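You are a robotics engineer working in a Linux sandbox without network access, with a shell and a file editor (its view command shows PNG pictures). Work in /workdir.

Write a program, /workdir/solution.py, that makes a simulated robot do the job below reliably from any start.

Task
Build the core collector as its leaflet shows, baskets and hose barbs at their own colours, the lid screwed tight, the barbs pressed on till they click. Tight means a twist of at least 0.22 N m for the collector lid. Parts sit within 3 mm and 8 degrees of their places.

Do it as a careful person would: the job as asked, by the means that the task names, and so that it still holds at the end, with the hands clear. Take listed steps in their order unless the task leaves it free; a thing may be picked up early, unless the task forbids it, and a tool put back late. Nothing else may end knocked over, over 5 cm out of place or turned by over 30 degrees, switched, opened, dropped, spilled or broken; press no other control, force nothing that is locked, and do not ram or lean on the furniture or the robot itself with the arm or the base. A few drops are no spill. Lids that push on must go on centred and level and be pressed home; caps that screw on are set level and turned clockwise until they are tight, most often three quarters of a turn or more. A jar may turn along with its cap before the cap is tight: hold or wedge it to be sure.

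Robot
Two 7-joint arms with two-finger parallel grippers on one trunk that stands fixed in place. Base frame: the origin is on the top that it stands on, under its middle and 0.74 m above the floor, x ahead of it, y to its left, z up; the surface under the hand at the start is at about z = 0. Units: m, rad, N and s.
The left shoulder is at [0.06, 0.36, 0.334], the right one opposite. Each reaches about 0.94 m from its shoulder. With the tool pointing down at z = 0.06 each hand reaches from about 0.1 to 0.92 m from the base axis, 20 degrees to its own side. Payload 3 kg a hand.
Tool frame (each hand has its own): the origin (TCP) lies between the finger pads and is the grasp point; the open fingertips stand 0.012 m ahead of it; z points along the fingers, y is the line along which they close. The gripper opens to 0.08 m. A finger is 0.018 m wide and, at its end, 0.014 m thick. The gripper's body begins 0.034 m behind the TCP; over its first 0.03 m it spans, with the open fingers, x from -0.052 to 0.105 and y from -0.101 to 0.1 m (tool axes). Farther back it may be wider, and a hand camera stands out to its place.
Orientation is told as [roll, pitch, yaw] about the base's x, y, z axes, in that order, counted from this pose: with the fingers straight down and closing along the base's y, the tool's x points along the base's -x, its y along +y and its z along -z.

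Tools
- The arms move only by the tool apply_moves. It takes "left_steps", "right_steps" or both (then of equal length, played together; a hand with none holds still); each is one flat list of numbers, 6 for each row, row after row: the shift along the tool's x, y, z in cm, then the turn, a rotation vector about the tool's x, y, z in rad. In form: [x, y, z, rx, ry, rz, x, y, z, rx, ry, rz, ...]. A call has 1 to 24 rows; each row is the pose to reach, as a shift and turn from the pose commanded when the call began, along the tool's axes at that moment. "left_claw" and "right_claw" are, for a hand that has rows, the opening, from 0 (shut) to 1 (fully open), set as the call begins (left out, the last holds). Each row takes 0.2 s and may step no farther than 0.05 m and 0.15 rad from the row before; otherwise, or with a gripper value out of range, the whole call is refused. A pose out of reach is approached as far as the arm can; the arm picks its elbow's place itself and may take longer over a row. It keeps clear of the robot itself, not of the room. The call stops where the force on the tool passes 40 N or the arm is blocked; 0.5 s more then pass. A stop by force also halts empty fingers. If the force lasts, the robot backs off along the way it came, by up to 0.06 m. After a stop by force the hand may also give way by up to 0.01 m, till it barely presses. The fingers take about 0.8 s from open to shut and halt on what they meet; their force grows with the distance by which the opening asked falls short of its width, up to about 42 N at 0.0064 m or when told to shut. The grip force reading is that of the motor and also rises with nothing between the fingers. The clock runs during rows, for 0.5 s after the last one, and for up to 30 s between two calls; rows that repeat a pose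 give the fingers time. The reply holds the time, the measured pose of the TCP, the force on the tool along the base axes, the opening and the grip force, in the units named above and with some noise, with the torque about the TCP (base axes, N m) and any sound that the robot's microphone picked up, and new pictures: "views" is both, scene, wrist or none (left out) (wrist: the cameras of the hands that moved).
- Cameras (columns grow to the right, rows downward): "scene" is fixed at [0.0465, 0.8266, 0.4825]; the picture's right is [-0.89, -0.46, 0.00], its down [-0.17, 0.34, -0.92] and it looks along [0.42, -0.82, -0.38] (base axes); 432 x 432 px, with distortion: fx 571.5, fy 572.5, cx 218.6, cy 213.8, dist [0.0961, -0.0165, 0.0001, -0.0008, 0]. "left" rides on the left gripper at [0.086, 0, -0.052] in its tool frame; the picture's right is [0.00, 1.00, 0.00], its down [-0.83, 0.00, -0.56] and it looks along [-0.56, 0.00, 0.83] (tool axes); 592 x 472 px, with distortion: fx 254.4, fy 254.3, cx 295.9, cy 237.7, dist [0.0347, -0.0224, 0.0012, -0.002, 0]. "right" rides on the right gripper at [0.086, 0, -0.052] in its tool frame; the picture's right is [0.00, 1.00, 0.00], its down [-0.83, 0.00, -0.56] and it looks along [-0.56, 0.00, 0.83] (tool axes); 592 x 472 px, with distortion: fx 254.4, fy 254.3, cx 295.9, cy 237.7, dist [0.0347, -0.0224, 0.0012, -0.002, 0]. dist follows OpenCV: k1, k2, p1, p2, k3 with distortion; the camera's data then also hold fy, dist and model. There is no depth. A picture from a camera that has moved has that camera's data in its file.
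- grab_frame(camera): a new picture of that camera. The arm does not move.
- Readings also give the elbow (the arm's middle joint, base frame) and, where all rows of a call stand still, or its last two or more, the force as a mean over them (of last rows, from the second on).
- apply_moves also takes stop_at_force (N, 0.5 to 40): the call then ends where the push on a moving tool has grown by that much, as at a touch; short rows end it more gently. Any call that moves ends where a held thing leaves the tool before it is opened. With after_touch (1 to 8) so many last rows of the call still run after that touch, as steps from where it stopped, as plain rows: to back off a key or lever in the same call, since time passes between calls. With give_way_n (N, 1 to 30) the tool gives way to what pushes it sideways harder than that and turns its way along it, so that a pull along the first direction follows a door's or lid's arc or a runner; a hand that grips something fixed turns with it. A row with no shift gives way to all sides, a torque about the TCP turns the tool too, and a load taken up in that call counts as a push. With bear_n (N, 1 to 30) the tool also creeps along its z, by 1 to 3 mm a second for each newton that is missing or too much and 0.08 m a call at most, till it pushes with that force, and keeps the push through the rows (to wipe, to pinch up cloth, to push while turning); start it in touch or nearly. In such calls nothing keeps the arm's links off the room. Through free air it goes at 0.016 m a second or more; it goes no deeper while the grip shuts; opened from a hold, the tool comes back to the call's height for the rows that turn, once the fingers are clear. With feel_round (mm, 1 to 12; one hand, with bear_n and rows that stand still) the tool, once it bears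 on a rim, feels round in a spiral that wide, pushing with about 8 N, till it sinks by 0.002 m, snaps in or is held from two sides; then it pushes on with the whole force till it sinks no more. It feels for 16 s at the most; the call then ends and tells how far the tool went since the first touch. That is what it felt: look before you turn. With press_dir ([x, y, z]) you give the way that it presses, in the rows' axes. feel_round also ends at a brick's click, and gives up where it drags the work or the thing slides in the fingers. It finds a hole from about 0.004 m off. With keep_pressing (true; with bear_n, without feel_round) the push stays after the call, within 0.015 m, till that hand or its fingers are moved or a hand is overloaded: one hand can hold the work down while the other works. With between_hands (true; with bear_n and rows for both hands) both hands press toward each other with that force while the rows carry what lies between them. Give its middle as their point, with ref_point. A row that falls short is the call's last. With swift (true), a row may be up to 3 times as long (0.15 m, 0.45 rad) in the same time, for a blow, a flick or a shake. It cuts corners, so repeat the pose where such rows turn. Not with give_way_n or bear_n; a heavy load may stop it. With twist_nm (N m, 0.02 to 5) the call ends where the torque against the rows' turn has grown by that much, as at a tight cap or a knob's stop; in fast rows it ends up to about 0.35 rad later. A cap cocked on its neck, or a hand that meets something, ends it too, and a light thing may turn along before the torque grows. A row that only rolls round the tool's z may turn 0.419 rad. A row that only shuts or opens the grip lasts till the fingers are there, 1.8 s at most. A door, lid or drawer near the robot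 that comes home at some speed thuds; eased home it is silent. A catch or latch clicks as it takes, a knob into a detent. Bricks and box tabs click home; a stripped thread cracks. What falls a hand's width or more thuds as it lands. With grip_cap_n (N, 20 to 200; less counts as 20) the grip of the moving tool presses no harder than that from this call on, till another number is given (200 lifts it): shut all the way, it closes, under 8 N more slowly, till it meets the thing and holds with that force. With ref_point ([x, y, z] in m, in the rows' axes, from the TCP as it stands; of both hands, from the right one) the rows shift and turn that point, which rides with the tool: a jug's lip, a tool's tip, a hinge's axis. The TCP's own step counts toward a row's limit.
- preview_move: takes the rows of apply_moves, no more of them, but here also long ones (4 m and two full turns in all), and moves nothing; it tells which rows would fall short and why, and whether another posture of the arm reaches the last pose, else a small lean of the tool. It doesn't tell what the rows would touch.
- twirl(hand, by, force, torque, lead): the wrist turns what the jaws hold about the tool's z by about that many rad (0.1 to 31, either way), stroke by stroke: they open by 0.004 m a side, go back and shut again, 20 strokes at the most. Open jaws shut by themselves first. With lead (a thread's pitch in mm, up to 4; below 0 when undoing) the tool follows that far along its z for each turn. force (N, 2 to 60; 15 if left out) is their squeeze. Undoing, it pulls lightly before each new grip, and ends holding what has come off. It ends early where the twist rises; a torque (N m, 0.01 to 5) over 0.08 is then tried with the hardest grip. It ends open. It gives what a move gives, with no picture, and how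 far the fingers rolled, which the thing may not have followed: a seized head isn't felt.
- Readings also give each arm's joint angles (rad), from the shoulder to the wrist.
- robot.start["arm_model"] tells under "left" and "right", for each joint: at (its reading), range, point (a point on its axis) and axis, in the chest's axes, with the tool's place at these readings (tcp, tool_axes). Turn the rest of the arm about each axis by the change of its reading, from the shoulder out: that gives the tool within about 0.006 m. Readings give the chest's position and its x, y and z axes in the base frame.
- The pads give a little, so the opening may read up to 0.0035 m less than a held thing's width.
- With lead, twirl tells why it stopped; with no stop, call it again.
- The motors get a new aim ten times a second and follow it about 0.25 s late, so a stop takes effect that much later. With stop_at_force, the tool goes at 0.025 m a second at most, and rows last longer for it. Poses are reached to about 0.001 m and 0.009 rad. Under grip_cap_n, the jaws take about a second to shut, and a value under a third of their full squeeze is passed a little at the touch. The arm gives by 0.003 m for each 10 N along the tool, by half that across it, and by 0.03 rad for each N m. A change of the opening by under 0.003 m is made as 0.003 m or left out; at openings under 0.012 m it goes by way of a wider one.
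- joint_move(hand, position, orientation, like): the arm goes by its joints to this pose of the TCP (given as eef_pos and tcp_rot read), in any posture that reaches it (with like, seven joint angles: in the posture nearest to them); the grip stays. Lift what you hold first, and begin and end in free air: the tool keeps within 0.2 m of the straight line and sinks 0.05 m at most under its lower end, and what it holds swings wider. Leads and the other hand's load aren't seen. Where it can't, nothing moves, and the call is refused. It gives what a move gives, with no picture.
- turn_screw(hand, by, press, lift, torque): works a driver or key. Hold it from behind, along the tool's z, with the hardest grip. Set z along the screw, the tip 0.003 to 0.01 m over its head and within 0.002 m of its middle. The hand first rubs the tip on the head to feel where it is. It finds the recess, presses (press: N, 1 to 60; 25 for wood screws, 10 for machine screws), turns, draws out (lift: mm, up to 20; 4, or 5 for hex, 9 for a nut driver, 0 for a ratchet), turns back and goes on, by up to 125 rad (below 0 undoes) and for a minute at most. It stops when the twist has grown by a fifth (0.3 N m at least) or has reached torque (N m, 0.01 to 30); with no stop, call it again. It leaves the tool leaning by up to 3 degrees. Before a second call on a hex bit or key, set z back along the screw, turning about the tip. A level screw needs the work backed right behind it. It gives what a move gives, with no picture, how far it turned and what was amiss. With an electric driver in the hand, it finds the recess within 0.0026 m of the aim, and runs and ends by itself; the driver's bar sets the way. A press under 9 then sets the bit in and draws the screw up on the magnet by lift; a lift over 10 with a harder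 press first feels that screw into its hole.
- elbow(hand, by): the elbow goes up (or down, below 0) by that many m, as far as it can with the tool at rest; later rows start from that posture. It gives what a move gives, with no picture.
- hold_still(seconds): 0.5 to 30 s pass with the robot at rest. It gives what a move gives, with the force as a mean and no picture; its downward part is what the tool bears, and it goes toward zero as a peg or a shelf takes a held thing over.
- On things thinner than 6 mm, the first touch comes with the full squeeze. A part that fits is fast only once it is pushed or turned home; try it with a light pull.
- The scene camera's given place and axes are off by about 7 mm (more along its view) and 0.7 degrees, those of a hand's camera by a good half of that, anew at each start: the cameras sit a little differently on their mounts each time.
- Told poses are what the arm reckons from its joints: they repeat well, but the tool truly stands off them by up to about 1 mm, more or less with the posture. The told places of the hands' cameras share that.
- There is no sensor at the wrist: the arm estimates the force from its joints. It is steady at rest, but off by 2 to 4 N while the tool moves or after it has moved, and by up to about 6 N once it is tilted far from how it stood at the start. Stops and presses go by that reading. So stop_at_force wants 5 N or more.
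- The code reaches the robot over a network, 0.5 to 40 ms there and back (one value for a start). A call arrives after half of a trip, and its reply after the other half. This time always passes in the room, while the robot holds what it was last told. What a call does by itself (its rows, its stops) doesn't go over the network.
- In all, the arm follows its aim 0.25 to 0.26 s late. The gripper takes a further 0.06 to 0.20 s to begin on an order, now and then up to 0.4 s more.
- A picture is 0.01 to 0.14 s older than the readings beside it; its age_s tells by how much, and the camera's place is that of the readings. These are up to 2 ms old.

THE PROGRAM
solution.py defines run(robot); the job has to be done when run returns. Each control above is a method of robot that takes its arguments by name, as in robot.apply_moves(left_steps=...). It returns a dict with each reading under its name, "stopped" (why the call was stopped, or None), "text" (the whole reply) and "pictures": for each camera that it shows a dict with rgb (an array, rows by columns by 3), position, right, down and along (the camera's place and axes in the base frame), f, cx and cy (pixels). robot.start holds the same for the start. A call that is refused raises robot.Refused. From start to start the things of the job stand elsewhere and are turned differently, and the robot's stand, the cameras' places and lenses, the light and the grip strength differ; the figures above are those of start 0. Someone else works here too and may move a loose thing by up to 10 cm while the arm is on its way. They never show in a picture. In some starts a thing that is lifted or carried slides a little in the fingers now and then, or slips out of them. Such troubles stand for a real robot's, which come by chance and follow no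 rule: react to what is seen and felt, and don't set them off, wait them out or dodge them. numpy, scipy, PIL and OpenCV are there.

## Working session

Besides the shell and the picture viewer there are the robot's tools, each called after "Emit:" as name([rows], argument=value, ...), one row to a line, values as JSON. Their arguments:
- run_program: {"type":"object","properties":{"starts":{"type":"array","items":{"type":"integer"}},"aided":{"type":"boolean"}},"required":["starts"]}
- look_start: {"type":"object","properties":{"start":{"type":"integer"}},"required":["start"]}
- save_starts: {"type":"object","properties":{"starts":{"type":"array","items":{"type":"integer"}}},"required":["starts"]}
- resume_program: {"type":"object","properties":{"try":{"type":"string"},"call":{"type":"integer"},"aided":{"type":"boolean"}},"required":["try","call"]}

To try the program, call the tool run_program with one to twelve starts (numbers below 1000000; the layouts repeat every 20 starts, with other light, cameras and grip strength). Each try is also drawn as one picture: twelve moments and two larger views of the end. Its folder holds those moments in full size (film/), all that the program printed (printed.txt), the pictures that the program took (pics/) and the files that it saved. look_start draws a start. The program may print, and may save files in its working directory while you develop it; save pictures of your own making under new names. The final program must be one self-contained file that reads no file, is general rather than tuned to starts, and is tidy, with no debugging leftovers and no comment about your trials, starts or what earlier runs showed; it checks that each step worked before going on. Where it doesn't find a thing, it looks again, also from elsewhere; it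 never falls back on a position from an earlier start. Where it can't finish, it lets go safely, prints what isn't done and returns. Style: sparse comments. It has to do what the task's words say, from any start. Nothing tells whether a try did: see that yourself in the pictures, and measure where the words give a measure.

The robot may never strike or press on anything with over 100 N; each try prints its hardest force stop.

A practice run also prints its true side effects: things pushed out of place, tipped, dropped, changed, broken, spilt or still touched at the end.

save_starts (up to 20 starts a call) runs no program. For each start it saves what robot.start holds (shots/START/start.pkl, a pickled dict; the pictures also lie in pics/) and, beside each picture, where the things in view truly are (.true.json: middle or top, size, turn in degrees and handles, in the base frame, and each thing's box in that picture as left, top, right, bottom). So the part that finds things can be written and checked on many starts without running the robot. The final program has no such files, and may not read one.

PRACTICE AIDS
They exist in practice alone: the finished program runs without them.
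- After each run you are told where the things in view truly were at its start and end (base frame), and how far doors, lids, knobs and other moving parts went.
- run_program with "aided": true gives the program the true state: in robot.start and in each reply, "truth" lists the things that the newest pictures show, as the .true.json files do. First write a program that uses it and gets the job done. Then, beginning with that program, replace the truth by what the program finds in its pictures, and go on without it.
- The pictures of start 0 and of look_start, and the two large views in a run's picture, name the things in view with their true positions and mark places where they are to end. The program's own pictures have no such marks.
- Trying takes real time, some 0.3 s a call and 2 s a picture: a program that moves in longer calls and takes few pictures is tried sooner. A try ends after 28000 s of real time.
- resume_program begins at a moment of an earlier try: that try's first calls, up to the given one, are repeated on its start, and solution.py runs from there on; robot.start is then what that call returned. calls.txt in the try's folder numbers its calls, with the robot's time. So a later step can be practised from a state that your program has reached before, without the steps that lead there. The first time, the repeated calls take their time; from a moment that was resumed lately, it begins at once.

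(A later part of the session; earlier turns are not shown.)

```bash
cd /workdir/dev; cat s5.py
```

```text
STATIONS = ((0.40, 0.20, 0.0), (0.36, 0.34, 0.4), (0.42, 0.18, -0.8))
# Shifts to try where a part does not go in at once, and turns to find the flat of the pin for the carousel.
SHIFTS = [(np.zeros(3), 0.0)] + [(r * heading(a + k * math.pi / 6), 0.0)
                                 for k, r in enumerate((0.0012, 0.0022)) for a in angles(6)]
TWISTS = [(np.zeros(3), side * twist) for twist in np.arange(0.1, math.pi, 0.1) for side in (1, -1)]
SLIDES = (0.0, 0.003, 0.006, 0.009)


class Job:
    def __init__(self, robot):
        self.arms = [Arm(robot, side) for side in ("left", "right")]
        self.arm = self.arms[1]
        self.world = World()
        self.planner = Planner(self.world, self.arms)
        self.hints, self.last_grasp, self.lodged = [], None, False

    def use(self, arm):
        for other in self.arms:
            if other is not arm or arm.twisted:
                other.park()
        arm.unpark()
        self.arm = arm

    def overview(self, x, y, yaw):
        middle = self.world.ground.middle[1] / 2 if self.world.ground else 0.0
        for arm in self.arms:
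            arm.rise(0.2, 0.035)
        for arm in sorted(self.arms, key=lambda a: a.sign * a.p[1]):
            arm.unpark()
            arm.move([x, middle + arm.sign * y, 0.31], tool_axes(arm.sign * yaw, 0.36), step=0.045)
        return [arm.look() for arm in self.arms]

    def calibrate(self, arm):
        """Finds how the camera sits on the hand, from four views of the empty cup."""
        cup, views = self.world["cup"], []
        self.use(arm)
        for swing, past, z, pitch in [(0.0, 0.0, 0.15, 0.5)] + [(a, 0.02, 0.14, 0.0) for a in (-1.2, 0.3, 1.8)]:
            yaw = arm.bearing(cup.p) - arm.sign * swing
            arm.move(at_height(cup.p + past * heading(yaw), z), tool_axes(yaw, pitch))
            views.append(arm.look())
        best = Fit(cup, 0.0, 0.0)
        for shift in sorted(itertools.product((0, -0.007, 0.007), repeat=3), key=np.linalg.norm):
            for view in views:
                view.seat(np.r_[shift, 0, 0, 0])
            found = best
            for _ in range(2):
                found = fit(found.body, views, (0.006, 0.006, 0, 0, 0, 0), reaches=(14, 10, 7, 5, 3, 2, 2),
                            mount_spread=(0.005,) * 3 + (0.008,) * 3)
            note("calib", arm.side, found.body, views[0].mount * 1e3, found.support)  #dev
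            if found.support > best.support:
                best, mount = found, views[0].mount
            if best.support > 0.96:
                break
        if best.support < 0.85:
            raise Trouble("the views of the cup do not agree")
        arm.mount, self.world.bodies["cup"] = mount, best.body

    def prepare(self, station):
        views = self.overview(*station)
        for arm, view in zip(self.arms, views):
            arm.gain = white_balance(view)
            view.balance(arm.gain)
        self.world.find_cup(views)
        for arm, view in zip(self.arms, views):
            self.calibrate(arm)
            view.seat(arm.mount)
        for name in SEARCH_ORDER:
            if name in (SEARCH_ORDER[0], SEARCH_ORDER[4]):
                self.world.ground = Ground(views, self.world.bodies.values())
            self.world.search(name, views)

    def survey(self, wanted):
        """Looks the whole place over again, from further stations while the wanted part is missing."""
        world = self.world
        loose = [name for name in SEARCH_ORDER if name not in world.built]
        before = {name: world.bodies.pop(name) for name in loose if name in world.bodies}
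        for station in STATIONS:
            views = self.overview(*station)
            anchored = world.follow("lid" if "lid" in world.built else "cup", views)
            for name, body in before.items():
                if name not in world.bodies and name != wanted:
                    world.confirm(body, views)
            for name in loose:
                if name not in world.bodies:
                    world.search(name, views, [b for b in [*before.values(), *self.hints] if b.name == name])
            if anchored and wanted in world.bodies:
                return

    def travel(self, p, R, opening=None):
        """Goes up, over everything and down to the pose."""
        arm = self.arm
        hand = hand_points(round(opening or arm.width, 3))
        if arm.held:
            hand = np.vstack([hand, arm.held.world(arm.held.skin())])
        name = arm.held.name if arm.held else None
        near = apart(arm.p, p) < 0.03 and np.linalg.norm(turn_of(arm.R.T @ R)) < 0.3
        via = p if near else arm.outside(p)
        if not near:
            arm.rise(0.13)
            # A leaning hand that swings round may meet an arm's base; then it turns with the fingers down.
            if any(arm.posture(*pose)[1] == math.inf for pose in arm.path(at_height(via, 0.15), R, 0.03, 0.3)[:-1]):
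                note("detour")  #dev
                arm.rise(0.2)
                arm.move(arm.p, tool_axes(arm.yaw_at(arm.p, arm.R)))
                arm.move(at_height(via, 0.2), tool_axes(arm.yaw_at(p, R)))
        for z in np.arange(max(p[2], 0.13), 0.26, 0.02):
            way = arm.path(at_height(via, z), R, 0.03, 0.3)
            if all(self.planner.room(at_height(q, z) + hand @ S.T, name) > 0.015 for q, S in way[:-1]):
                break
        if not near:
            arm.rise(z)
            arm.move(at_height(via, z), R, opening=opening)
        if near or apart(via, p) > 0.003:
            arm.move(at_height(p, max(p[2], arm.p[2])), R, step=0.02, opening=opening)
        if arm.p[2] > p[2] + 0.003:
            arm.move(p, R, step=0.02)

    def approach(self, name, grasps, goals, may_clear=True):
        """Hovers over the part until a close look bears out the plan."""
        world = self.world
        for _ in range(4):
            body = world[name]
            plan = self.planner.plan(body, grasps(body), goals(body))
            if not plan.goal:
                if not may_clear:
                    raise Trouble(f"there is no room to grasp the {name}")
                blocker = self.planner.blocker(body, grasps(body), goals(body))
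                self.set_down(self.take(blocker.name, top_grasps, self.planner.resting_goals, False).goal)
                continue
            note("plan", body, plan.arm.side, round(plan.cost, 1), plan.grasp.p * 1e3, plan.grasp.opening, "goal", plan.goal.p * 1e3)  #dev
            self.use(plan.arm)
            self.last_grasp, p = (plan.arm, body.R @ plan.grasp.R), body.world(plan.grasp.p)
            tops = [b.world(b.skin())[:, 2].max() for b in world.bodies.values() if apart(b.p, p) < b.radius + 0.05]
            hover, views = at_height(p, max(p[2] + 0.04, max(tops) + 0.03, 0.085)), []
            tag("near " + name)  #dev
            self.travel(hover + 0.065 * UP, body.R @ plan.grasp.R, plan.grasp.opening)
            views.append(self.arm.look())
            self.arm.move(hover, body.R @ plan.grasp.R, step=0.02)
            views.append(self.arm.look())
            if not (world.confirm(body, views[1:]) and world.confirm(body, views) or world.search(name, views[1:])):
                raise Trouble("it is not where it was")
            seen = world[name]
            if apart(seen.middle, body.middle) < 0.006 and np.linalg.norm(turn_of(seen.R @ body.R.T)) < 0.2:
                return plan
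        raise Trouble("it is seen somewhere else each time")

    def reach_down(self, body, grasp):
        arm, p, R = self.arm, body.world(grasp.p), body.R @ grasp.R
        arm.move(at_height(p, arm.p[2]), R)
        if arm.sink(p + 0.01 * UP, R, step=0.004, force=8) > 0.004 or arm.sink(p, R, step=0.002) > 0.003:
            raise Trouble("something is in the fingers' way")

    def close_on(self, body, grasp):
        """Gives the body as the closing fingers have centred it."""
        arm = self.arm
        self.reach_down(body, grasp)
        arm.grip(0.0)
        if abs(arm.width - KINDS[body.kind].width - grasp.extra) > 0.0035:
            raise Trouble("the fingers did not close on it")
        return body.at(body.p + (arm.p - body.world(grasp.p)) @ arm.R[:, 1] * arm.R[:, 1])

    def take(self, name, grasps, goals, may_clear=True):
        plan = self.approach(name, grasps, goals, may_clear)
        arm, body = self.arm, self.close_on(self.world[name], plan.grasp)
        p = arm.p
        arm.hold(body)
        self.hints = [self.world.bodies.pop(name)]
        if not arm.attempt(p + 0.03 * UP, step=0.005, stop_at_force=12):
            arm.move(p, step=0.003)
            self.let_go()
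            self.lodged = True
            raise Trouble("it is held fast")
        return plan

    def check_hold(self, view):
        """Finds how far the part has slid down in the fingers, or its whole pose where its markings tell that."""
        arm, body = self.arm, self.arm.carried()
        marked, others = body.kind in ("carousel", "ring"), self.world.others(body.name)
        fits = [fit(body.at(body.p - slid * UP), [view], (0.001, 0.0005, 0.001, 0.015, 0.02, 0.03 * marked),
                    others, arm.R, arm.p, (6, 4, 3, 2, 2)) for slid in ((0.0,) if marked else SLIDES)]
        if marked:
            fits.append(fit(body, [view], (0.002, 0.0005, 0.008, 0.02, 0.06, 0.1),
                            others, arm.R, arm.p, (24, 16, 10, 6, 4, 2, 2)))
        found = max(fits, key=lambda f: f.support + 0.05 * (f is fits[0]))
        note("hold", body, "fit", found.body, [round(f.support, 2) for f in fits], (found.body.p - body.p) @ arm.R * 1e3)  #dev
        if found.support < 0.35:
            raise Trouble("it does not lie in the fingers as it should")
        if marked:
            arm.hold(found.body)
        elif abs(found.body.p[2] - body.p[2]) > 0.0015:
            arm.hold(body.at(at_height(body.p, found.body.p[2])))

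    def let_go(self):
        arm, body = self.arm, self.arm.carried()
        arm.held, self.hints = None, [body]
        self.world.bodies[body.name] = body
        arm.grip(KINDS[body.kind].release + max(0.0, arm.width - KINDS[body.kind].width))
        arm.move(arm.p + 0.025 * UP, step=0.006)

    def set_down(self, goal):
        arm = self.arm
        p, R = arm.pose_for(goal)
        self.travel(p + 0.04 * UP, R)
        arm.sink(p + 0.008 * UP, R, step=0.004, force=8)
        arm.sink(p - 0.0005 * UP, R, step=0.001, force=6)
        self.let_go()
        self.world.bodies[goal.name] = self.world.at_rest(self.world[goal.name])

    def tell_ends(self, name):
        """Looks at one end of a lying basket, to learn which is its pierced top."""
        grasp = self.approach(name, lambda body: [g for g in side_grasps(body) if abs(g.R[2, 2]) < 0.3],
                              lambda body: [(body, 0.0)]).grasp
        body = self.world[name]
        self.arm.sink(body.world(grasp.p) + 0.015 * UP, step=0.004, force=8)
        tag("end " + name)  #dev
        view = self.arm.look()
        if not self.world.confirm(body, [view]):
            raise Trouble("it is not where it was")
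        body = self.world[name]
        if pierced(view, body) != (body.local(view.p)[2] > 0):
            self.world.bodies[name] = body.at(body.world(body.height * UP), lying(body.pointing + math.pi))

    def stand_up(self, name):
        world, planner, basket = self.world, self.planner, name.endswith("basket")
        if basket:
            self.tell_ends(name)
        if planner.plan(world[name], steep_grasps(world[name]), planner.standing_goals(world[name])).cost > 4:
            self.set_down(self.take(name, top_grasps, planner.lying_goals).goal)
        self.set_down(self.take(name, steep_grasps, planner.standing_goals).goal)
        if basket:
            tag("stood " + name)  #dev
            views = self.two_looks(at_height(world[name].p, 0.095))
            if not world.confirm(world[name], views):
                raise Trouble("it did not stay standing")
            if not any(pierced(view, world[name]) for view in views):
                self.set_down(self.take(name, top_grasps, lambda body: planner.resting_goals(body, 0.7)).goal)
                raise Trouble("it stood on its top")

    def line_up(self, plan):
        """Looks at the collector and at the part in hand; gives the goal as it then stands."""
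        arm, world, goal = self.arm, self.world, plan.goal
        anchor = {"basket": "carousel", "barb": "lid"}.get(goal.kind, "cup")
        entry = KINDS[goal.kind].entry
        hover = max(entry, 0.066) + 0.02
        for _ in range(3):
            seat = world.seat(goal.name)
            p, R = arm.pose_for(goal.at(at_height(goal.p, hover)))
            tag("off " + goal.name)  #dev
            for higher in (0.0, 0.06):
                self.travel(p + higher * UP - 0.045 * goal.wide * unit(at_height(R[:, 0], 0.0)), R)
                views = [arm.look()]
                self.check_hold(views[0])
                if world.follow(anchor, views):
                    break
            else:
                raise Trouble(f"the {anchor} is not where it was")
            if apart(world.seat(goal.name).p, seat.p) < 0.006:
                break
            goal = self.planner.best_goal(arm, plan.grasp, self.planner.seats(goal), arm.yaw_at(arm.p, arm.R)).goal
            if not goal:
                raise Trouble("its place can't be reached with this grasp")
        goal = goal.at(at_height(world.seat(goal.name).p, goal.p[2]))
        arm.move(*arm.pose_for(goal.at(at_height(goal.p, hover))), step=0.015)
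        arm.sink(*arm.pose_for(goal.at(at_height(goal.p, entry + 0.01))), step=0.004, force=8)
        tag("over " + goal.name)  #dev
        views.append(arm.look())
        self.check_hold(views[1])
        if not goal.wide:
            world.follow(anchor, views)
        return goal.at(at_height(world.seat(goal.name).p, goal.p[2]))

    def insert(self, goal, home):
        """Lowers the part until its foot is below the height home, feeling round where it lands on an edge."""
        arm, entry = self.arm, KINDS[goal.kind].entry
        depth = goal.p[2] - (0.007 if goal.kind == "ring" else 0.001)
        for shift, twist in SHIFTS + TWISTS * (goal.kind == "carousel"):
            aim = goal.at(goal.p + shift, spin(twist) @ goal.R)
            if twist and arm.posture(*arm.pose_for(aim))[1] == math.inf:
                continue
            for gap in (0.006, 0.004, 0.002):
                arm.attempt(*arm.pose_for(aim.at(at_height(aim.p, entry + gap))), step=0.002, stop_at_force=8)
            note("entry", arm.carried(), "aim", aim.p * 1e3); peek(arm)  #dev
            arm.sink(*arm.pose_for(aim.at(at_height(aim.p, depth))),
                     step=0.0006 if goal.kind == "ring" else 0.0015, force=12 if goal.kind == "barb" else 7)
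            entry = arm.carried().p[2]
            note("sunk", arm.carried(), arm.force); peek(arm)  #dev
            if entry < home:
                if goal.kind == "carousel":
                    self.world.flat = twist + KEY_PLAY * np.sign(twist)
                return
            arm.move(arm.p + 0.005 * UP, step=0.002)
        raise Trouble("it does not go in")

    def centre_carousel(self):
        """Draws the carousel to the middle of its play on the pin, by the basket that is still held in its hole."""
        arm, basket = self.arm, self.arm.carried()
        spot = self.world["carousel"].p + spin(self.world.flat) @ hole_at(basket.colour)
        note("centre", (spot - basket.p)[:2] * 1e3)  #dev
        if apart(spot, basket.p) > 0.001:
            lift = max(0.0, KINDS["basket"].seat + 0.001 - basket.p[2])
            arm.attempt(arm.p + at_height(spot - basket.p, lift), step=0.001, stop_at_force=8)

    def screw(self, due):
        """Turns the lid briskly by the angle that is due, then slowly on until it has twice stopped the wrist.

        A stop before that angle is believed only when it has come four times.
        """
        arm, lid = self.arm, self.world["lid"]
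        top, low, turned, stops, brisk = arm.p[2], arm.easy_yaw(arm.p) - 1.6, 0.0, 0, due
        while stops < (2 if turned >= due else 4):
            if turned > LID_TURN + 4:
                raise Trouble("the lid does not get tight")
            yaw, slow = arm.yaw_at(arm.p, arm.R), turned > brisk - 0.1
            if yaw < low + 0.8:
                yaw += FACET * math.floor((low + 3.3 - yaw) / FACET)
            p = at_height(arm.p, max(top - LID_LEAD * turned, LID_TIGHT + KINDS["lid"].hold))
            arm.grip(KINDS["lid"].release)
            for _ in range(2):
                arm.move(p, tool_axes(yaw), swing=0.25)
            arm.grip(0.0, grip_cap_n=FIRM_GRIP if slow else LIGHT_GRIP)
            if abs(arm.width - KINDS["lid"].width) > 0.0035:
                raise Trouble("the fingers did not close on the knob")
            stroke = 0.7 if slow else min(yaw - low, brisk - turned)
            free = arm.attempt(arm.p - LID_LEAD * stroke * UP, spin(-stroke) @ arm.R,
                               swing=0.03 if slow else 0.13, twist_nm=LID_TWIST)
            stroke = yaw - arm.yaw_at(arm.p, arm.R)
            turned += stroke
            stops = 0 if free or not slow else 1 if stroke > 0.2 else stops + 1
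            if free or stroke < 0.2:
                brisk = due if free else 0.0
            self.world.bodies["lid"] = lid.at(at_height(lid.p, LID_TIGHT), spin(-turned) @ righted(lid.R))
            note("stroke", round(math.degrees(turned)), free, stops, arm.force, arm.width); peek(arm, "lid", "cup")  #dev
        arm.grip(KINDS["lid"].release, grip_cap_n=200)
        arm.move(arm.p + 0.035 * UP, step=0.006)

    def tighten(self):
        """Takes hold of the lid where it sits and turns it as far as it goes."""
        world, lid = self.world, self.world["lid"]
        plan = self.planner.plan(lid, top_grasps(lid), [(lid.at(lid.p, spin(-0.3) @ lid.R), 0.0)])
        if not plan.goal:
            raise Trouble("there is no room to grasp the lid")
        self.use(plan.arm)
        self.travel(lid.world(plan.grasp.p) + 0.045 * UP, lid.R @ plan.grasp.R, plan.grasp.opening)
        tag("near lid")  #dev
        if not world.follow("lid", [self.arm.look()]) or np.trace(world["lid"].R.T @ lid.R) < 2.9:
            raise Trouble("the lid is not where it was")
        self.reach_down(world["lid"], plan.grasp)
        self.screw(0.0)

    def press(self, name):
        """Pushes on the barb's tip with the shut fingers, a little harder each time, until it clicks."""
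        arm, barb = self.arm, self.world.seat(name)
        p = barb.world(barb.height * UP) - FINGERTIP * arm.R[:, 2]
        self.travel(p + 0.012 * UP, arm.R)
        arm.grip(0.0)
        arm.sink(p - 0.002 * UP, step=0.001, force=6)
        note("touch", (arm.p - p) * 1e3, arm.force)  #dev
        for _ in range(14):
            if arm.clicked or arm.force[2] > 31 or arm.p[2] < p[2] - 0.004:
                break
            arm.attempt(arm.p - 0.001 * UP)
            note("pressed", (arm.p - p) * 1e3, arm.force, arm.clicked)  #dev
        arm.move(arm.p + 0.025 * UP, step=0.004)
        arm.grip(KINDS["barb"].take[0])

    def two_looks(self, p):
        """Close views of a spot from two sides."""
        arm, views = self.arm, []
        yaw = arm.yaw_at(p, arm.R)
        for yaw in (yaw, yaw + math.copysign(1.2, arm.easy_yaw(p) - yaw)):
            spots = [(at_height(p + past * heading(yaw), p[2]), tool_axes(yaw, pitch))
                     for past, pitch in ((0.0, 0.0), (0.0, -0.2), (0.02, 0.0), (0.0, 0.2), (-0.03, 0.2))]
            self.travel(*min(spots, key=lambda spot: max(1.0, arm.posture(*spot)[1])))
            views.append(arm.look())
        return views

    def inspect(self, name):
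        """Checks that the part sits where it belongs, and that the baskets beside it still do."""
        world = self.world
        tag("done " + name)  #dev
        views = self.two_looks(at_height(world.seat(name).p, max(0.125, world[name].p[2] + world[name].height + 0.03)))
        world.follow({"basket": "carousel", "barb": "lid"}.get(world[name].kind, "cup"), views)
        for other in [built for built in world.built if world[built].kind == world[name].kind == "basket"]:
            if world.sits(other, views) is False:
                world.built.remove(other)
        if not world.sits(name, views):
            raise Trouble("it does not sit right")
        world.built.append(name)

    def finish(self, name):
        if name.endswith("barb") and not self.arm.clicked:
            self.press(name)
            if not self.arm.clicked:
                raise Trouble("it does not click")
        self.inspect(name)

    def install(self, name):
        if self.world[name].fallen:
            self.stand_up(name)
        goal = self.line_up(self.take(name, top_grasps, self.planner.seats))
        self.arm.clicked, self.lodged = False, True
        if goal.kind == "lid":
            self.arm.grip(0.0, grip_cap_n=LIGHT_GRIP)
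        self.insert(goal, {"ring": 0.06, "lid": 0.0535, "barb": 0.089}.get(goal.kind, goal.p[2] + 0.003))
        if goal.kind == "basket":
            self.centre_carousel()
        if goal.kind == "lid":
            self.world.bodies["lid"], self.arm.held = self.arm.carried(), None
            self.screw(LID_TURN - 0.4)
        else:
            self.let_go()
        self.finish(name)

    def free_hands(self):
        """Puts down what is held and brings the hand up."""
        arm = self.arm
        with contextlib.suppress(Trouble):
            if arm.held:
                self.lodged = False
                arm.rise(0.14, 0.006)
                body, held = arm.carried(), arm.held
                grasp = Grasp(-held.p @ held.R, held.R.T, arm.width, extra=arm.width - KINDS[held.kind].width)
                plan = self.planner.best_goal(arm, grasp, self.planner.resting_goals(body), arm.yaw_at(arm.p, arm.R))
                self.set_down(plan.goal or self.hints[0])
        with contextlib.suppress(Trouble):
            if arm.held:
                arm.sink(at_height(arm.p, FINGERTIP), step=0.003)
        arm.held = None
        with contextlib.suppress(Trouble):
            arm.grip(min(0.08, arm.width + 0.006), grip_cap_n=200)
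            arm.rise(0.15, 0.008)

    def insist(self, label, step, tries):
        self.planner.failed = []
        for count in range(tries):
            self.last_grasp = None
            try:
                return step(count)
            except Trouble as trouble:
                print(f"{label}: {trouble}.")
                note("TROUBLE", label, trouble)  #dev
                self.planner.failed += [self.last_grasp] if self.last_grasp else []
                self.free_hands()
        raise Trouble(f"{label} failed {tries} times")

    def missing(self):
        return [name for name in STEPS if name not in self.world.built]

    def step(self, name, count):
        """A part that got into the collector before the trouble is first tried as it is."""
        lodged, self.lodged = self.lodged and count, False
        if lodged:
            self.world.bodies.setdefault(name, self.world.seat(name))
            if name == "lid":
                self.tighten()
            return self.finish(name)
        if count or name not in self.world.bodies:
            self.survey(name)
        self.install(name)

    def build(self):
        self.insist("first look", lambda count: self.prepare(STATIONS[count % len(STATIONS)]), 4)
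        for _ in range(2 * len(STEPS)):
            for name in self.missing()[:1]:
                self.insist(name, functools.partial(self.step, name), 6)
        if self.missing():
            raise Trouble("parts keep coming out of place")
        self.insist("last check of the lid", lambda count: self.tighten(), 2)


def run(robot):
    job = Job(robot)
    try:
        job.build()
        print("The collector is built.")
    except Exception as trouble:
        print(f"Stopped: {trouble}. Not done: {', '.join(job.missing()) or 'last check of the lid'}.")
        if not isinstance(trouble, Trouble): raise  #dev
    job.free_hands()
    with contextlib.suppress(Trouble):
        job.arm.rise(0.25)
```

```bash
cd /workdir/dev; cat s1.py; cat s4.py
```

```text
"""Builds the core collector: sieve, carousel, six baskets, seal ring, lid and two hose barbs."""
import contextlib
import copy
import functools
import itertools
import math
from collections import namedtuple

import cv2
import numpy as np
from scipy.ndimage import map_coordinates
from scipy.spatial.transform import Rotation

UP = np.array([0.0, 0.0, 1.0])
LEVEL = np.eye(3)
DOWNWARD = np.diag([-1.0, 1.0, -1.0])
CAMERA_AT = np.array([0.086, 0.0, -0.052])
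CAMERA_AXES = np.array([[0.0, -0.8269, -0.5624], [1.0, 0.0, 0.0], [0.0, -0.5624, 0.8269]])
HAND_ENDS = np.array([[0.0, 0.1, -0.06], [0.0, -0.1, -0.06], [0.107, 0.0, -0.05]])
FINGERTIP = 0.012
BOARD_TOP = 0.008
RACK_TOP = 0.017
BOARD_SIZE = np.array([0.34, 0.58])
BOARD_RGB = np.array([88.0, 100.0, 103.0])

# Middle hue, half width (degrees) and least saturation.
HUES = {"red": (0, 16, 0.35), "orange": (25, 10, 0.42), "yellow": (49, 12, 0.40),
        "green": (141, 24, 0.33), "blue": (218, 14, 0.40), "purple": (262, 24, 0.23)}
# Carousel holes in the leaflet's order, in degrees from the flat of its hub.
HOLES = {"yellow": 30, "orange": -30, "red": -90, "purple": -150, "blue": 150, "green": 90}
HOLE_CIRCLE = 0.036
PORTS = {"green": 0.046, "blue": -0.046}
STEPS = ["sieve", "carousel"] + [f"{c} basket" for c in HOLES] + ["ring", "lid"] + [f"{c} barb" for c in PORTS]
SEARCH_ORDER = ["carousel", "sieve", "lid", "ring"] + [name for name in STEPS if " " in name]
DECKS = ("cup", "sieve", "carousel", "lid")
KEYED = ("carousel", "lid")
FOUND = 0.5
BLEED = 0.4  # pixels by which a colour may seem to spread past its edge
WIDE_REACH = (14, 9, 6, 4, 2, 2)

# Heights of a part's foot where it is home and where it first meets the collector; how far over its foot it is
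# gripped; its width in the grip; the openings to take it and to let it go.
Kind = namedtuple("Kind", "seat entry hold width take release")
KINDS = {"sieve": Kind(0.020, 0.068, 0.0195, 0.0215, (0.040,), 0.032),
         "carousel": Kind(0.042, 0.068, 0.0205, 0.0215, (0.040,), 0.032),
         "basket": Kind(0.024, 0.047, 0.0450, 0.0165, (0.030, 0.023), 0.0215),
         "ring": Kind(0.038, 0.054, 0.0160, 0.0044, (0.020,), 0.012),
         "lid": Kind(0.051, 0.054, 0.0505, 0.0318, (0.048,), 0.044),
         "barb": Kind(0.082, 0.092, 0.0170, 0.0165, (0.030, 0.023), 0.026)}
PITCHES = {kind: (0.0,) if kind == "lid" else (0.0, -0.17, 0.17, -0.34, 0.34, -0.45, 0.55) for kind in KINDS}
STEEP = math.radians(52)
LID_TURN = math.radians(546)
LID_TIGHT = 0.046
LID_TWIST = 0.3
LID_LEAD = (KINDS["lid"].seat - LID_TIGHT) / LID_TURN
FACET = math.tau / 8
LIGHT_GRIP, FIRM_GRIP = 20, 26  # a harder grip on a lid that sits on its thread makes the arm shudder
KEY_PLAY = 0.15  # from where the carousel just drops over the flat of the pin to the middle of its play


class Trouble(Exception):
    """A step went wrong in a way that a fresh look may put right."""


def turn(v):
    return cv2.Rodrigues(np.asarray(v, float))[0]


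def turn_of(R):
    return Rotation.from_matrix(R).as_rotvec()


def spin(angle):
    return turn([0.0, 0.0, angle])


def unit(v):
    v = np.asarray(v, float)
    return v / np.maximum(np.linalg.norm(v, axis=-1, keepdims=True), 1e-12)


def wrap(angle):
    return (angle + math.pi) % math.tau - math.pi


def heading(angle):
    return np.stack([np.cos(angle), np.sin(angle), np.zeros_like(angle, float)], -1)


def at_height(p, z):
    return np.array([p[0], p[1], z])


def apart(a, b):
    return math.hypot(a[0] - b[0], a[1] - b[1])


def angles(count):
    return np.arange(count) * math.tau / count


def tool_axes(yaw, pitch=0.0):
    """Fingers down at pitch 0; a positive pitch lifts the camera."""
    return spin(yaw) @ turn([0.0, pitch, 0.0]) @ DOWNWARD


def lying(yaw, tilt=math.pi / 2):
    return spin(yaw) @ turn([0.0, tilt, 0.0])


def righted(R):
    """The upright pose nearest to R."""
    axis = np.cross(R[:, 2], UP)
    return turn(unit(axis) * math.atan2(np.linalg.norm(axis), R[2, 2])) @ R


# A tube along the part's z. Its edges to look for: "side" outline, "bore" inner rim, "hollow" clear opening.
Tube = namedtuple("Tube", "radius foot top bore at colour edges", defaults=(0.0, (0.0, 0.0), "grey", ()))


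def hole_at(colour):
    return HOLE_CIRCLE * heading(math.radians(HOLES[colour]))


def shape_of(kind, colour):
    if kind == "cup":
        return [Tube(0.068, 0.0, 0.010), Tube(0.066, 0.0256, 0.0296, 0.054, colour="white", edges=("side",)),
                Tube(0.058, 0.010, 0.0456, 0.054, edges=("side", "bore")), Tube(0.005, 0.010, 0.060)]
    if kind == "socket":
        return [Tube(0.012, BOARD_TOP, RACK_TOP)]
    if kind == "sieve":
        return [Tube(0.0523, 0.002, 0.0035, edges=("side",)), Tube(0.011, 0.0, 0.0215, 0.0064, edges=("bore",))]
    if kind == "carousel":
        return [Tube(0.0525, 0.0, 0.0045), Tube(0.011, 0.0045, 0.023)] + [
            Tube(0.0134, 0.0045, 0.0048, 0.0097, hole_at(c)[:2], c, ("side",)) for c in HOLES]
    if kind == "basket":
        return [Tube(0.0084, 0.001, 0.0455, colour=colour, edges=("side",))]
    if kind == "ring":
        return [Tube(0.0654, 0.0005, 0.008, 0.0589, colour="red", edges=("side", "hollow"))]
    if kind == "lid":
        return ([Tube(0.0645, 0.0, 0.0346, colour="clear"),
                 Tube(0.0165, 0.0346, 0.0535, colour="white", edges=("side",))]
                + [Tube(0.0113, 0.0346, 0.035, 0.0, (0.0, y), c, ("side",)) for c, y in PORTS.items()]
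                + [Tube(0.004, 0.035, 0.046, 0.0, (0.0, y)) for y in PORTS.values()])
    return [Tube(radius, foot, top, colour=colour, edges=("side",))
            for radius, foot, top in ((0.0086, 0.0005, 0.017), (0.0044, 0.017, 0.0293), (0.0034, 0.0293, 0.033))]


class Body:
    """A rigid thing made of parallel tubes; p is the middle of its foot, R its axes."""

    def __init__(self, name, p=(0.0, 0.0, 0.0), R=LEVEL):
        self.name = name
        self.colour, self.kind = name.split()[0], name.split()[-1]
        self.p, self.R = np.array(p, float), np.array(R, float)
        self.tubes = shape_of(self.kind, self.colour)
        self.height = max(t.top for t in self.tubes)
        self.radius = self.tubes[0].radius
        self.wide = self.radius > 0.03

    def at(self, p, R=None):
        other = copy.copy(self)
        other.p, other.R = np.array(p, float), self.R if R is None else R
        return other

    def world(self, points):
        return self.p + np.asarray(points) @ self.R.T

    def local(self, points):
        return (points - self.p) @ self.R

    @property
    def middle(self):
        return self.p + self.R[:, 2] * self.height / 2

    @property
    def tilt(self):
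        return math.acos(np.clip(self.R[2, 2], -1, 1))

    @property
    def fallen(self):
        return self.tilt > 0.8

    @property
    def pointing(self):
        return math.atan2(self.R[1, 2], self.R[0, 2])

    def distance(self, points):
        q, nearest = self.local(points), np.inf
        for t in self.tubes:
            rho = np.hypot(q[..., 0] - t.at[0], q[..., 1] - t.at[1])
            across = np.maximum(rho - t.radius, t.bore - rho) if t.bore else rho - t.radius
            along = np.maximum(t.foot - q[..., 2], q[..., 2] - t.top)
            gap = np.hypot(np.maximum(across, 0), np.maximum(along, 0)) + np.minimum(np.maximum(across, along), 0)
            nearest = np.minimum(nearest, gap)
        return nearest

    def crossing(self, tube, eye, points, grow):
        """Where the rays from eye first meet the tube, as a share of the way to each point."""
        o = self.local(eye) - [tube.at[0], tube.at[1], 0.0]
        d = (points - eye) @ self.R + 1e-12
        a, b = d[:, 0] ** 2 + d[:, 1] ** 2, d[:, :2] @ o[:2]

        def chord(radius):
            square = b * b - a * (o[0] ** 2 + o[1] ** 2 - radius ** 2)
            half = np.sqrt(np.maximum(square, 0))
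            return (-b - half) / a, (-b + half) / a

        ends = (np.array([[tube.foot - grow], [tube.top + grow]]) - o[2]) / d[:, 2]
        enter, leave = chord(tube.radius + grow)
        enter, leave = np.maximum(enter, ends.min(0)), np.minimum(leave, ends.max(0))
        if tube.bore:
            begin, end = chord(tube.bore - grow)
            enter = np.where((begin < enter) & (enter < end), end, enter)
        return np.where((enter < leave) & (enter > 0), enter, np.inf)

    def skin(self):
        rings = [np.r_[t.at, z] + t.radius * heading(angles(8 + int(t.radius / 0.003)))
                 for t in self.tubes for z in np.linspace(t.foot, t.top, 2 + int((t.top - t.foot) / 0.015))]
        return np.vstack(rings)


class Arm:
    def __init__(self, robot, side):
        self.robot, self.side = robot, side
        self.sign = 1 if side == "left" else -1
        self.shoulder = np.array(robot.start["chest position"]) + [0.06, 0.36 * self.sign, 0.0]
        self.other_shoulder = self.shoulder * [1, -1, 1]
        self.mount, self.gain = np.zeros(6), np.ones(3)
        self.held, self.parked, self.clicked = None, False, False
        self.read(robot.start)

    def read(self, reply):
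        self.p = np.array(reply[self.side + "_eef_pos"], float)
        self.R = Rotation.from_euler("xyz", reply[self.side + "_tcp_rot"]).as_matrix() @ DOWNWARD
        self.force = np.array(reply[self.side + "_ft_force"], float)
        self.width = reply[self.side + "_width"]
        self.twisted = abs(reply[self.side + "_joint angles"][2]) > 1.6
        self.stopped = reply["stopped"]
        self.short = "out of reach" in reply["text"]
        self.clicked |= any("heard" in line and "snap" in line for line in reply["text"].splitlines())

    def bearing(self, p):
        return math.atan2(p[1] - self.shoulder[1], p[0] - self.shoulder[0])

    def easy_yaw(self, p):
        """The yaw at which the last joint stands in the middle of its range."""
        return self.bearing(p) - self.sign * 0.785

    def yaw_at(self, p, R):
        return self.easy_yaw(p) + wrap(math.atan2(-R[0, 1], R[1, 1]) - self.easy_yaw(p))

    def posture(self, p, R):
        """The wrist's place with the elbow up, and how awkward the pose is (infinite: out of reach)."""
        z = R[:, 2]
        flange = p - 0.207 * z - self.shoulder
        out = forearm = unit(at_height(flange, 0.0))
        for _ in range(4):
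            side = forearm + 0.6 * out
            side = unit(side - (side @ z) * z)
            wrist = flange - 0.088 * side
            span = np.linalg.norm(wrist)
            corner = math.acos(np.clip((span ** 2 + 0.3928 ** 2 - 0.3266 ** 2) / (2 * span * 0.3928), -1, 1))
            slope = math.asin(wrist[2] / span) - corner - 0.2116
            forearm = math.cos(slope) * unit(at_height(wrist, 0.0)) + math.sin(slope) * UP
        bend = math.atan2(forearm @ side, forearm @ z)
        roll = abs(wrap(math.atan2(np.cross(side, R[:, 0]) @ z, -side @ R[:, 0]) + self.sign * 0.785))
        roll = max(roll, abs(self.yaw_at(p, R) - self.easy_yaw(p)))
        near, beside = np.linalg.norm(flange[:2]), flange + self.shoulder - self.other_shoulder
        past = np.linalg.norm(beside[:2]) - 0.15 * max(0.0, 0.06 - self.sign * beside[1]) / 0.3
        ends = min(apart(p + R @ end, base) for end in HAND_ENDS for base in (self.shoulder, self.other_shoulder))
        if not (span < 0.705 and bend > -0.25 and roll < (2.55 if near > 0.32 else 1.6)
                and near > 0.275 and past > 0.207 and ends > 0.125):
            return wrist + self.shoulder, math.inf
        excess = ((0.38 - near) / 0.04, (span - 0.66) / 0.03, (0.3 - bend) / 0.3, (roll - 1.8) / 0.4,
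                  (0.26 - past) / 0.025, (0.16 - ends) / 0.02)
        return wrist + self.shoulder, sum(max(e, 0.0) ** 2 for e in excess)

    def outside(self, p):
        """The nearest place with room to turn the hand beside the arms' bases."""
        base = min(self.shoulder, self.other_shoulder, key=lambda b: apart(b, p))
        room = 0.33 if base is self.shoulder else 0.28
        return p + max(0.0, room - apart(p, base)) * unit(at_height(p - base, 0.0))

    def call(self, poses, opening=None, **options):
        """Rows count from the measured pose, which makes up for the arm's small lasting errors."""
        rows = [float(v) for p, R in poses for v in (*(100 * (p - self.p) @ self.R), *turn_of(self.R.T @ R))]
        if opening is not None:
            options[self.side + "_claw"] = min(1.0, opening / 0.08)
        try:
            reply = self.robot.apply_moves(**{self.side + "_steps": rows}, **options)
        except self.robot.Refused as refusal:
            raise Trouble(f"a move was refused: {refusal}") from None
        self.read(reply)
        if self.held and self.width < 0.5 * KINDS[self.held.kind].width:
            self.held = None
            raise Trouble("the part has slipped out")
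        return reply

    def path(self, p, R, step, swing):
        twist = self.yaw_at(p, R) - self.yaw_at(self.p, self.R)
        lean = turn_of(self.R.T @ spin(-twist) @ R)
        count = math.ceil(max(np.linalg.norm(p - self.p) / step, (abs(twist) + np.linalg.norm(lean)) / swing, 1))
        shares = np.arange(1, count + 1) / count
        return [(self.p + (p - self.p) * t, spin(twist * t) @ self.R @ turn(lean * t)) for t in shares]

    def attempt(self, p, R=None, step=0.035, swing=0.13, rest=0, **options):
        """Moves straight to the pose; False where something stopped it."""
        R = self.R if R is None else R
        while True:
            poses = self.path(np.array(p, float), R, step, swing)
            self.call((poses + poses[-1:] * rest)[:24], **options)
            if self.short:
                raise Trouble("a pose is out of reach")
            if self.stopped or len(poses) <= 24:
                return not self.stopped

    def move(self, p, R=None, **options):
        if not self.attempt(p, R, **options):
            raise Trouble(f"a move was stopped: {self.stopped}")

    def rise(self, z, step=0.02):
        """Goes up, and away from the arms' bases once it is over the parts."""
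        if self.p[2] < min(z, 0.13) - 0.002 and apart(self.outside(self.p), self.p) > 0.01:
            self.move(at_height(self.p, min(z, 0.13)), step=step)
        if self.p[2] < z - 0.002 or apart(self.outside(self.p), self.p) > 0.01:
            self.move(self.outside(at_height(self.p, max(z, self.p[2]))), step=step)

    def sink(self, p, R=None, step=0.0015, force=7.0):
        """Goes down gently till it is there or meets something; gives the height still missing."""
        while True:
            before = self.p[2]
            if self.attempt(p, R, step=step, stop_at_force=force) or before - self.p[2] < 0.003:
                return self.p[2] - p[2]

    def grip(self, opening, **options):
        for _ in range(3):
            self.call([(self.p, self.R)] * 2, opening, **options)
            if not self.stopped:
                return
        raise Trouble("the fingers are held up")

    def look(self):
        picture = self.call([(self.p, self.R)], views="wrist")["pictures"][self.side]
        return View(picture, self.p, self.R, self.width, self.mount, self.gain, self.held and self.carried())

    def hold(self, body):
        self.held = body.at((body.p - self.p) @ self.R, self.R.T @ body.R)

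    def carried(self):
        return self.held.at(self.p + self.R @ self.held.p, self.R @ self.held.R)

    def pose_for(self, goal):
        """The tool pose that brings the held part to the goal."""
        R = goal.R @ self.held.R.T
        return goal.p - R @ self.held.p, R

    def park(self):
        if not self.parked:
            self.rise(0.2, 0.035)
            self.move([0.44, self.sign * 0.42, 0.32], tool_axes(0.2 * self.sign), step=0.045)
            self.move([0.33, self.sign * 0.70, 0.32], tool_axes(0.9 * self.sign), step=0.045)
            self.parked = True
        if self.twisted:
            # With the upper arm rolled over, the elbow can't swing clear of the other arm.
            with contextlib.suppress(self.robot.Refused):
                self.read(self.robot.joint_move(
                    hand=self.side, position=self.p.tolist(), orientation=[0.0, 0.0, 0.9 * self.sign],
                    like=self.robot.start[self.side + "_joint angles"]))

    def unpark(self):
        if self.parked:
            self.move([0.44, self.sign * 0.42, 0.32], tool_axes(0.2 * self.sign), step=0.045)
            self.parked = False


@functools.lru_cache
def hand_points(opening):
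    """Points on the fingers and the body of the hand, in the tool frame."""
    sections = [(z, 0.0, 0.0145) for z in (0.012, 0.005, -0.002, -0.009)]
    sections += [(-0.019, 0.008, 0.022), (-0.029, 0.012, 0.028)]
    points = [(x, side * (opening / 2 + y), z) for z, near, far in sections for y in np.linspace(near, far, 4)
              for x in np.linspace(-0.009, 0.009, 4) for side in (-1, 1)]
    slabs = ((-0.025, 0.025, 0.101, -0.034), (-0.033, 0.033, 0.103, -0.055), (-0.034, 0.034, 0.103, -0.08),
             (0.065, 0.107, 0.02, -0.040), (0.035, 0.107, 0.02, -0.065), (-0.052, -0.035, 0.03, -0.05))
    for x0, x1, half, z in slabs:
        points += itertools.product(np.linspace(x0, x1, 5), np.linspace(-half, half, 2 + int(half / 0.006)), [z])
    wrist = [r * heading(angles(16)) + z * UP for r, z in ((0.09, -0.11), (0.09, -0.15), (0.06, -0.21))]
    return np.vstack([points, *wrist])


# The tool's pose in the frame of the part that it grips; extra is the width beyond that of the part's usual grip.
Grasp = namedtuple("Grasp", "p R opening cost extra", defaults=(0.0, 0.0))
Plan = namedtuple("Plan", "cost arm grasp goal")
LOW_PITCHES = (0.0, -0.25, 0.25, 0.55, 0.85)


def low_grasp(body, along, R, opening, cost=0.0, extra=0.0, aside=0.0):
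    """A grasp on a lying part, as deep as the fingertips can go; R is the tool's axes with the part along x."""
    height = 0.0013 - body.radius - (hand_points(opening)[:32] @ R[2]).min()
    point = [along, aside, 0.0] + R[:, 2] * height / R[2, 2]
    return Grasp(point @ lying(0), lying(0).T @ R, opening, cost, extra)


def side_grasps(body):
    middle, play = (0.023, 0.012) if body.kind == "basket" else (0.009, 0.004)
    return [low_grasp(body, middle + k * play, turn([roll, 0, 0]) @ tool_axes(yaw, pitch), opening,
                      4 * abs(pitch) + 15 * abs(roll) + abs(k) + i)
            for yaw in (0, math.pi) for pitch in LOW_PITCHES for roll in (0, -0.08, 0.08, -0.16, 0.16)
            for k in (0, -1, 1) for i, opening in enumerate(KINDS[body.kind].take)]


def end_grasps(body):
    return [low_grasp(body, body.height / 2, tool_axes(yaw, pitch), body.height + gap, 4 + 4 * abs(pitch) + abs(k) + i,
                      body.height - KINDS[body.kind].width, 0.004 * k)
            for yaw in (-math.pi / 2, math.pi / 2) for pitch in LOW_PITCHES
            for k in (0, -1, 1) for i, gap in enumerate((0.014, 0.007))]


def top_grasps(body):
    if body.fallen:
        return side_grasps(body) + end_grasps(body)
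    kind, grasps = KINDS[body.kind], []
    for yaw in FACET * np.array([1.5, 2.5, -1.5, -2.5]) if body.kind == "lid" else angles(24):
        point = 0.0622 * heading(yaw + math.pi / 2) if body.kind == "ring" else np.zeros(3)
        for side, pitch in itertools.product((0, math.pi) if body.kind == "ring" else (0,), PITCHES[body.kind]):
            grasps += [Grasp(point + (kind.hold + 0.007 * abs(pitch)) * UP, tool_axes(yaw + side, pitch), opening,
                             (pitch / 0.15) ** 2 + i) for i, opening in enumerate(kind.take)]
    return grasps


def steep_grasps(body):
    """A lying part taken from over its top end, so that tipping the hand stands it up."""
    return [low_grasp(body, 0.030 if body.kind == "basket" else 0.005, tool_axes(0.0, STEEP), KINDS[body.kind].take[0])]


class Planner:
    """Chooses arm, grasp and goal by the arm's posture and the room round the hand."""

    def __init__(self, world, arms):
        self.world, self.arms, self.failed = world, arms, []

    def room(self, points, name):
        gaps = [self.world.ground.distance(points).min()]
        for body in self.world.others(name):
            near = points[np.abs(points - body.middle).max(1) < body.radius + body.height / 2 + 0.02]
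            if len(near):
                gaps.append(body.distance(near).min())
        return min(gaps + [0.02])

    def cost(self, arm, body, grasp, opening):
        p, R = body.world(grasp.p), body.R @ grasp.R
        wrist, strain = arm.posture(p, R)
        if strain == math.inf:
            return strain
        points = np.vstack([p + hand_points(opening) @ R.T, wrist - 0.075 * UP])
        room = self.room(points, body.name)
        if room < 0.0006 or (points[:, 2] - self.world.ground.height(points)).min() < 0.0003:
            return math.inf
        return strain + 0.006 / room

    def best_goal(self, arm, grasp, goals, start, bound=math.inf):
        """Goals are pairs of a posed part and a cost; start is the tool's yaw before."""
        ranked = []
        for goal, cost in goals:
            p, R = goal.world(grasp.p), goal.R @ grasp.R
            if goal.kind == "lid":
                # Screwing wants turn left in the wrist, and an arm that is not folded up.
                cost += 2 * max(0.0, arm.easy_yaw(p) - arm.yaw_at(p, R)) + 50 * max(0.0, 0.42 - apart(p, arm.shoulder))
            ranked.append((cost + 0.25 * abs(arm.yaw_at(p, R) - start), goal))
        best = Plan(bound, arm, grasp, None)
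        for cost, goal in sorted(ranked, key=lambda r: r[0]):
            if cost < best.cost:
                cost += self.cost(arm, goal, grasp, KINDS[goal.kind].release + grasp.extra)
                if cost < best.cost:
                    best = Plan(cost, arm, grasp, goal)
        return best

    def plan(self, body, grasps, goals):
        best = Plan(math.inf, None, None, None)
        for arm in sorted(self.arms, key=lambda a: a.parked):
            failed = [R for other, R in self.failed if other is arm]
            picks = [(grasp.cost + arm.parked + self.cost(arm, body, grasp, grasp.opening)
                      + sum(1 + 2 * (np.trace(R.T @ body.R @ grasp.R) > 2.9) for R in failed), grasp)
                     for grasp in grasps]
            for cost, grasp in sorted(picks, key=lambda r: r[0])[:max(8, 600 // max(1, len(goals)))]:
                if cost < best.cost:
                    start = arm.yaw_at(body.world(grasp.p), body.R @ grasp.R)
                    found = self.best_goal(arm, grasp, goals, start, best.cost - cost)
                    if found.goal:
                        best = found._replace(cost=cost + found.cost)
        return best

    def blocker(self, body, grasps, goals):
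        """The loose part to put elsewhere first: a neighbour in the way, or else the part itself."""
        world = self.world
        for other in sorted(world.others(body.name), key=lambda b: apart(b.middle, body.middle) - b.radius)[:4]:
            if other.name not in world.built:
                del world.bodies[other.name]
                helps = self.plan(body, grasps, goals).goal
                world.bodies[other.name] = other
                if helps:
                    return other
        return body

    def seats(self, body):
        seat = self.world.seat(body.name)
        if seat.kind == "carousel":
            return [(seat, 0.0)]
        if seat.kind == "lid":
            return [(seat.at(seat.p, spin(LID_TURN + a)), 10 * abs(wrap(a))) for a in angles(12)]
        lifts = {"basket": (0.0, 0.005, 0.011), "ring": (0.017,)}.get(seat.kind, (0.0,))
        return [(seat.at(seat.p + lift * UP, spin(yaw)), 800 * (lift - lifts[0]))
                for lift in lifts for yaw in angles(24)]

    def free_spots(self, body, count):
        """Open places on the board, the roomiest first."""
        ground = self.world.ground
        spots = GRID[::15, ::15].reshape(-1, 3) + 0.014 * UP
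        gaps = np.minimum.reduce([ground.distance(spots), ground.inside(spots) + 0.025]
                                 + [other.distance(spots) for other in self.world.others(body.name)])
        return [at_height(spots[i], BOARD_TOP) for i in np.argsort(-gaps)[:count]
                if gaps[i] > body.radius + 0.015 and ground.inside(spots[i]) > 0.025]

    def resting_goals(self, body, tilt=None):
        tilt = body.fallen * math.pi / 2 if tilt is None else tilt
        lift = body.radius * math.sin(tilt)
        return [(body.at(spot + lift * UP, lying(yaw, tilt)), 3 * apart(spot, body.p))
                for spot in self.free_spots(body, 25) for yaw in angles(8)]

    def standing_goals(self, body):
        """The part is let go leaning a little, as the hand can't tip all the way, and rights itself."""
        return self.resting_goals(body, 0.14 if body.kind == "basket" else 0.22)

    def lying_goals(self, body):
        """Places to lay a slim part where a steep grasp is easy."""
        goals = []
        for spot, arm in itertools.product(self.free_spots(body, 40), self.arms):
            R = lying(arm.bearing(spot))
            goal = body.at(spot + body.radius * UP - R[:, 2] * body.height / 2, R)
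            grasp = steep_grasps(goal)[0]
            goals.append((goal, self.cost(arm, goal, grasp, grasp.opening) + 3 * apart(spot, body.p)))
        return sorted(goals, key=lambda g: g[1])[:16]
```

```bash
cd /workdir/dev; cat scr.py; cat harness.py; cat devtop.py; ls ../runs | tail -30
```

```text
import re,sys
# compact listing of the lid phase
for run in sys.argv[1:]:
    L=open(f'/workdir/runs/{run}/log.txt').read().splitlines(); print('==',run)
    on=not any('# entry lid' in l for l in L)
    for l in L:
        if '# entry lid' in l: on=True
        if on and 'done lid' in l: break
        if not on: continue
        m=re.match(r'(\d+) t(\S+) apply_moves (\w)\w+ rows(\d+) (\{.*?\}) p(\[.*?\]) r(\[.*?\]) F(\[.*?\]) M(\[.*?\]) w(\S+) g(\S+)',l)
        if m:
            p=[round(x*1e3,1) for x in eval(m[6])]; o=eval(m[5]); k='stroke' if 'twist_nm' in o else 'sink' if 'stop_at_force' in o else ('grip%.1f'%(80*[v for a,v in o.items() if 'claw' in a][0])) if any('claw' in a for a in o) else 'move'
            if k!='move': print(m[1],m[2],k,m[4],p,'y%.2f'%eval(m[7])[2],m[8].replace(' ',''),'w%.1f'%(float(m[10])*1e3),'g'+m[11])
        elif 'stopped in' in l: print('    >',re.search(r'stopped in (row \d+).*?: (.{0,50})',l).groups())
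        elif '# true' in l: print('    ',l.strip()[7:])


import pickle as _pickle, time as _time, traceback as _tb
class _Tap:
    def __init__(s, robot):
        s._r = robot; s.start = robot.start; s.Refused = robot.Refused
        s.shots = []; s.last = robot.start; s.tag = ""; s.n = 0; s.lines = []
        s.T = {t["name"]: t for t in robot.start.get("truth", [])}
    def note(s, *a):
        s.lines.append("   # " + " ".join(str(x) for x in a))
    def __getattr__(s, name):
        f = getattr(s._r, name)
        def call(*a, **k):
            s.n += 1
            brief = {x: (round(v, 4) if isinstance(v, float) else v) for x, v in k.items() if not x.endswith("_steps")}
            try:
                r = f(*a, **k)
            except Exception as e:
                s.lines.append(f"{s.n} {name} {brief} RAISED {e}")
                raise
            s.T.update({t["name"]: t for t in r.get("truth") or []})
            if "left_eef_pos" in r:
                s.last = r
                for side in ("left", "right"):
                    if side + "_steps" in k or k.get("hand") == side:
                        rows = len(k.get(side + "_steps", [])) // 6
                        s.lines.append(f"{s.n} t{r['t']:.1f} {name} {side} rows{rows} {brief} p{r[side+'_eef_pos']} r{r[side+'_tcp_rot']} F{r[side+'_ft_force']} M{r[side+'_moment']} w{r[side+'_width']} g{r[side+'_grasp_force']} q{[round(x,1) for x in r[side+'_joint angles']]}")
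                txt = [l for l in r["text"].split("\n") if l and not l.startswith(("left_", "right_", "t:", "chest"))]
                if txt and txt != ["Done."]: s.lines.append("      > " + " | ".join(txt)[:700])
            for cam, pic in (r.get("pictures") or {}).items():
                s.lines.append(f"{s.n} picture {len(s.shots)} {cam} {s.tag}")
                s.shots.append((s.tag, cam, pic, {x: v for x, v in s.last.items() if x not in ("pictures", "truth")}, dict(s.T)))
            return r
        return call
_inner = run
def run(robot):
    tap = _Tap(robot)
    global TAP
    TAP = tap
    try:
        _inner(tap)
    except Exception:
        tap.lines.append(_tb.format_exc()); print(_tb.format_exc()[-600:])
    finally:
        open("log.txt", "w").write("\n".join(tap.lines) + "\n")
        for sh in tap.shots:
            sh[2]["png"] = cv2.imencode(".png", sh[2]["rgb"])[1]
        _pickle.dump([(a, b, {k: v for k, v in c.items() if k != "rgb"}, d, e) for a, b, c, d, e in tap.shots], open("shots.pkl", "wb"))


_NAMES={'collector cup':'cup','sieve disc':'sieve','basket carousel':'carousel','seal ring':'ring','collector lid':'lid','vacuum hose barb':'blue barb','probe hose barb':'green barb',**{c+' core basket':c+' basket' for c in HOLES}}
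_LONG={v:k for k,v in _NAMES.items()}
def _show(x):
    if isinstance(x, Body):
        s=f"{x.name}({x.p[0]*1e3:.1f},{x.p[1]*1e3:.1f},{x.p[2]*1e3:.1f} t{math.degrees(x.tilt):.0f}"
        if x.kind in KEYED: s+=f" y{math.degrees(math.atan2(x.R[1,0],x.R[0,0])):.0f}"
        t=TAP.T.get(_LONG[x.name])
        if t:
            h={'sieve':.022,'basket':.046,'lid':.054,'barb':.033}.get(x.kind,x.height)
            e=(x.p+x.R[:,2]*h/2-t['centre'])*1e3
            s+=f" |e {e[0]:.1f},{e[1]:.1f},{e[2]:.1f} T{t['tilt']}"+(f" Y{(t['yaw']+270)%360-180:.0f}" if x.kind in KEYED+('cup',) else '')
        return s+")"
    if isinstance(x, np.ndarray): return "["+",".join(f"{v:.1f}" for v in x.ravel())+"]"
    if isinstance(x, list): return "["+",".join(str(v) for v in x)+"]"
    return str(round(x,3)) if isinstance(x,float) else str(x)
def note(*a): TAP.note(*[_show(x) for x in a])
def tag(t): TAP.tag=t
PEEK=False
def peek(arm,*names):
    if PEEK and TAP.T:
        TAP.tag='peek'; arm.robot.grab_frame(camera=arm.side)
        if arm.held: note("peek",arm.carried())
        for n in names: t=TAP.T[_LONG[n]]; note("true",n,t['centre'],t['yaw'],t['tilt'])
043_start10210
044_start13000
044_start14021
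044_start15042
044_start16063
044_start17084
044_start18106
044_start19129
044_start20151
044_start21167
044_start22187
045_start11227
045_start13000
045_start21167
046_start21167
047_start21167
048_start21167
049_start25207
049_start26220
049_start27241
049_start28264
049_start29285
049_start30308
049_start31330
049_start32352
049_start33373
049_start34395
049_start35417
049_start36439
050_start26220
```

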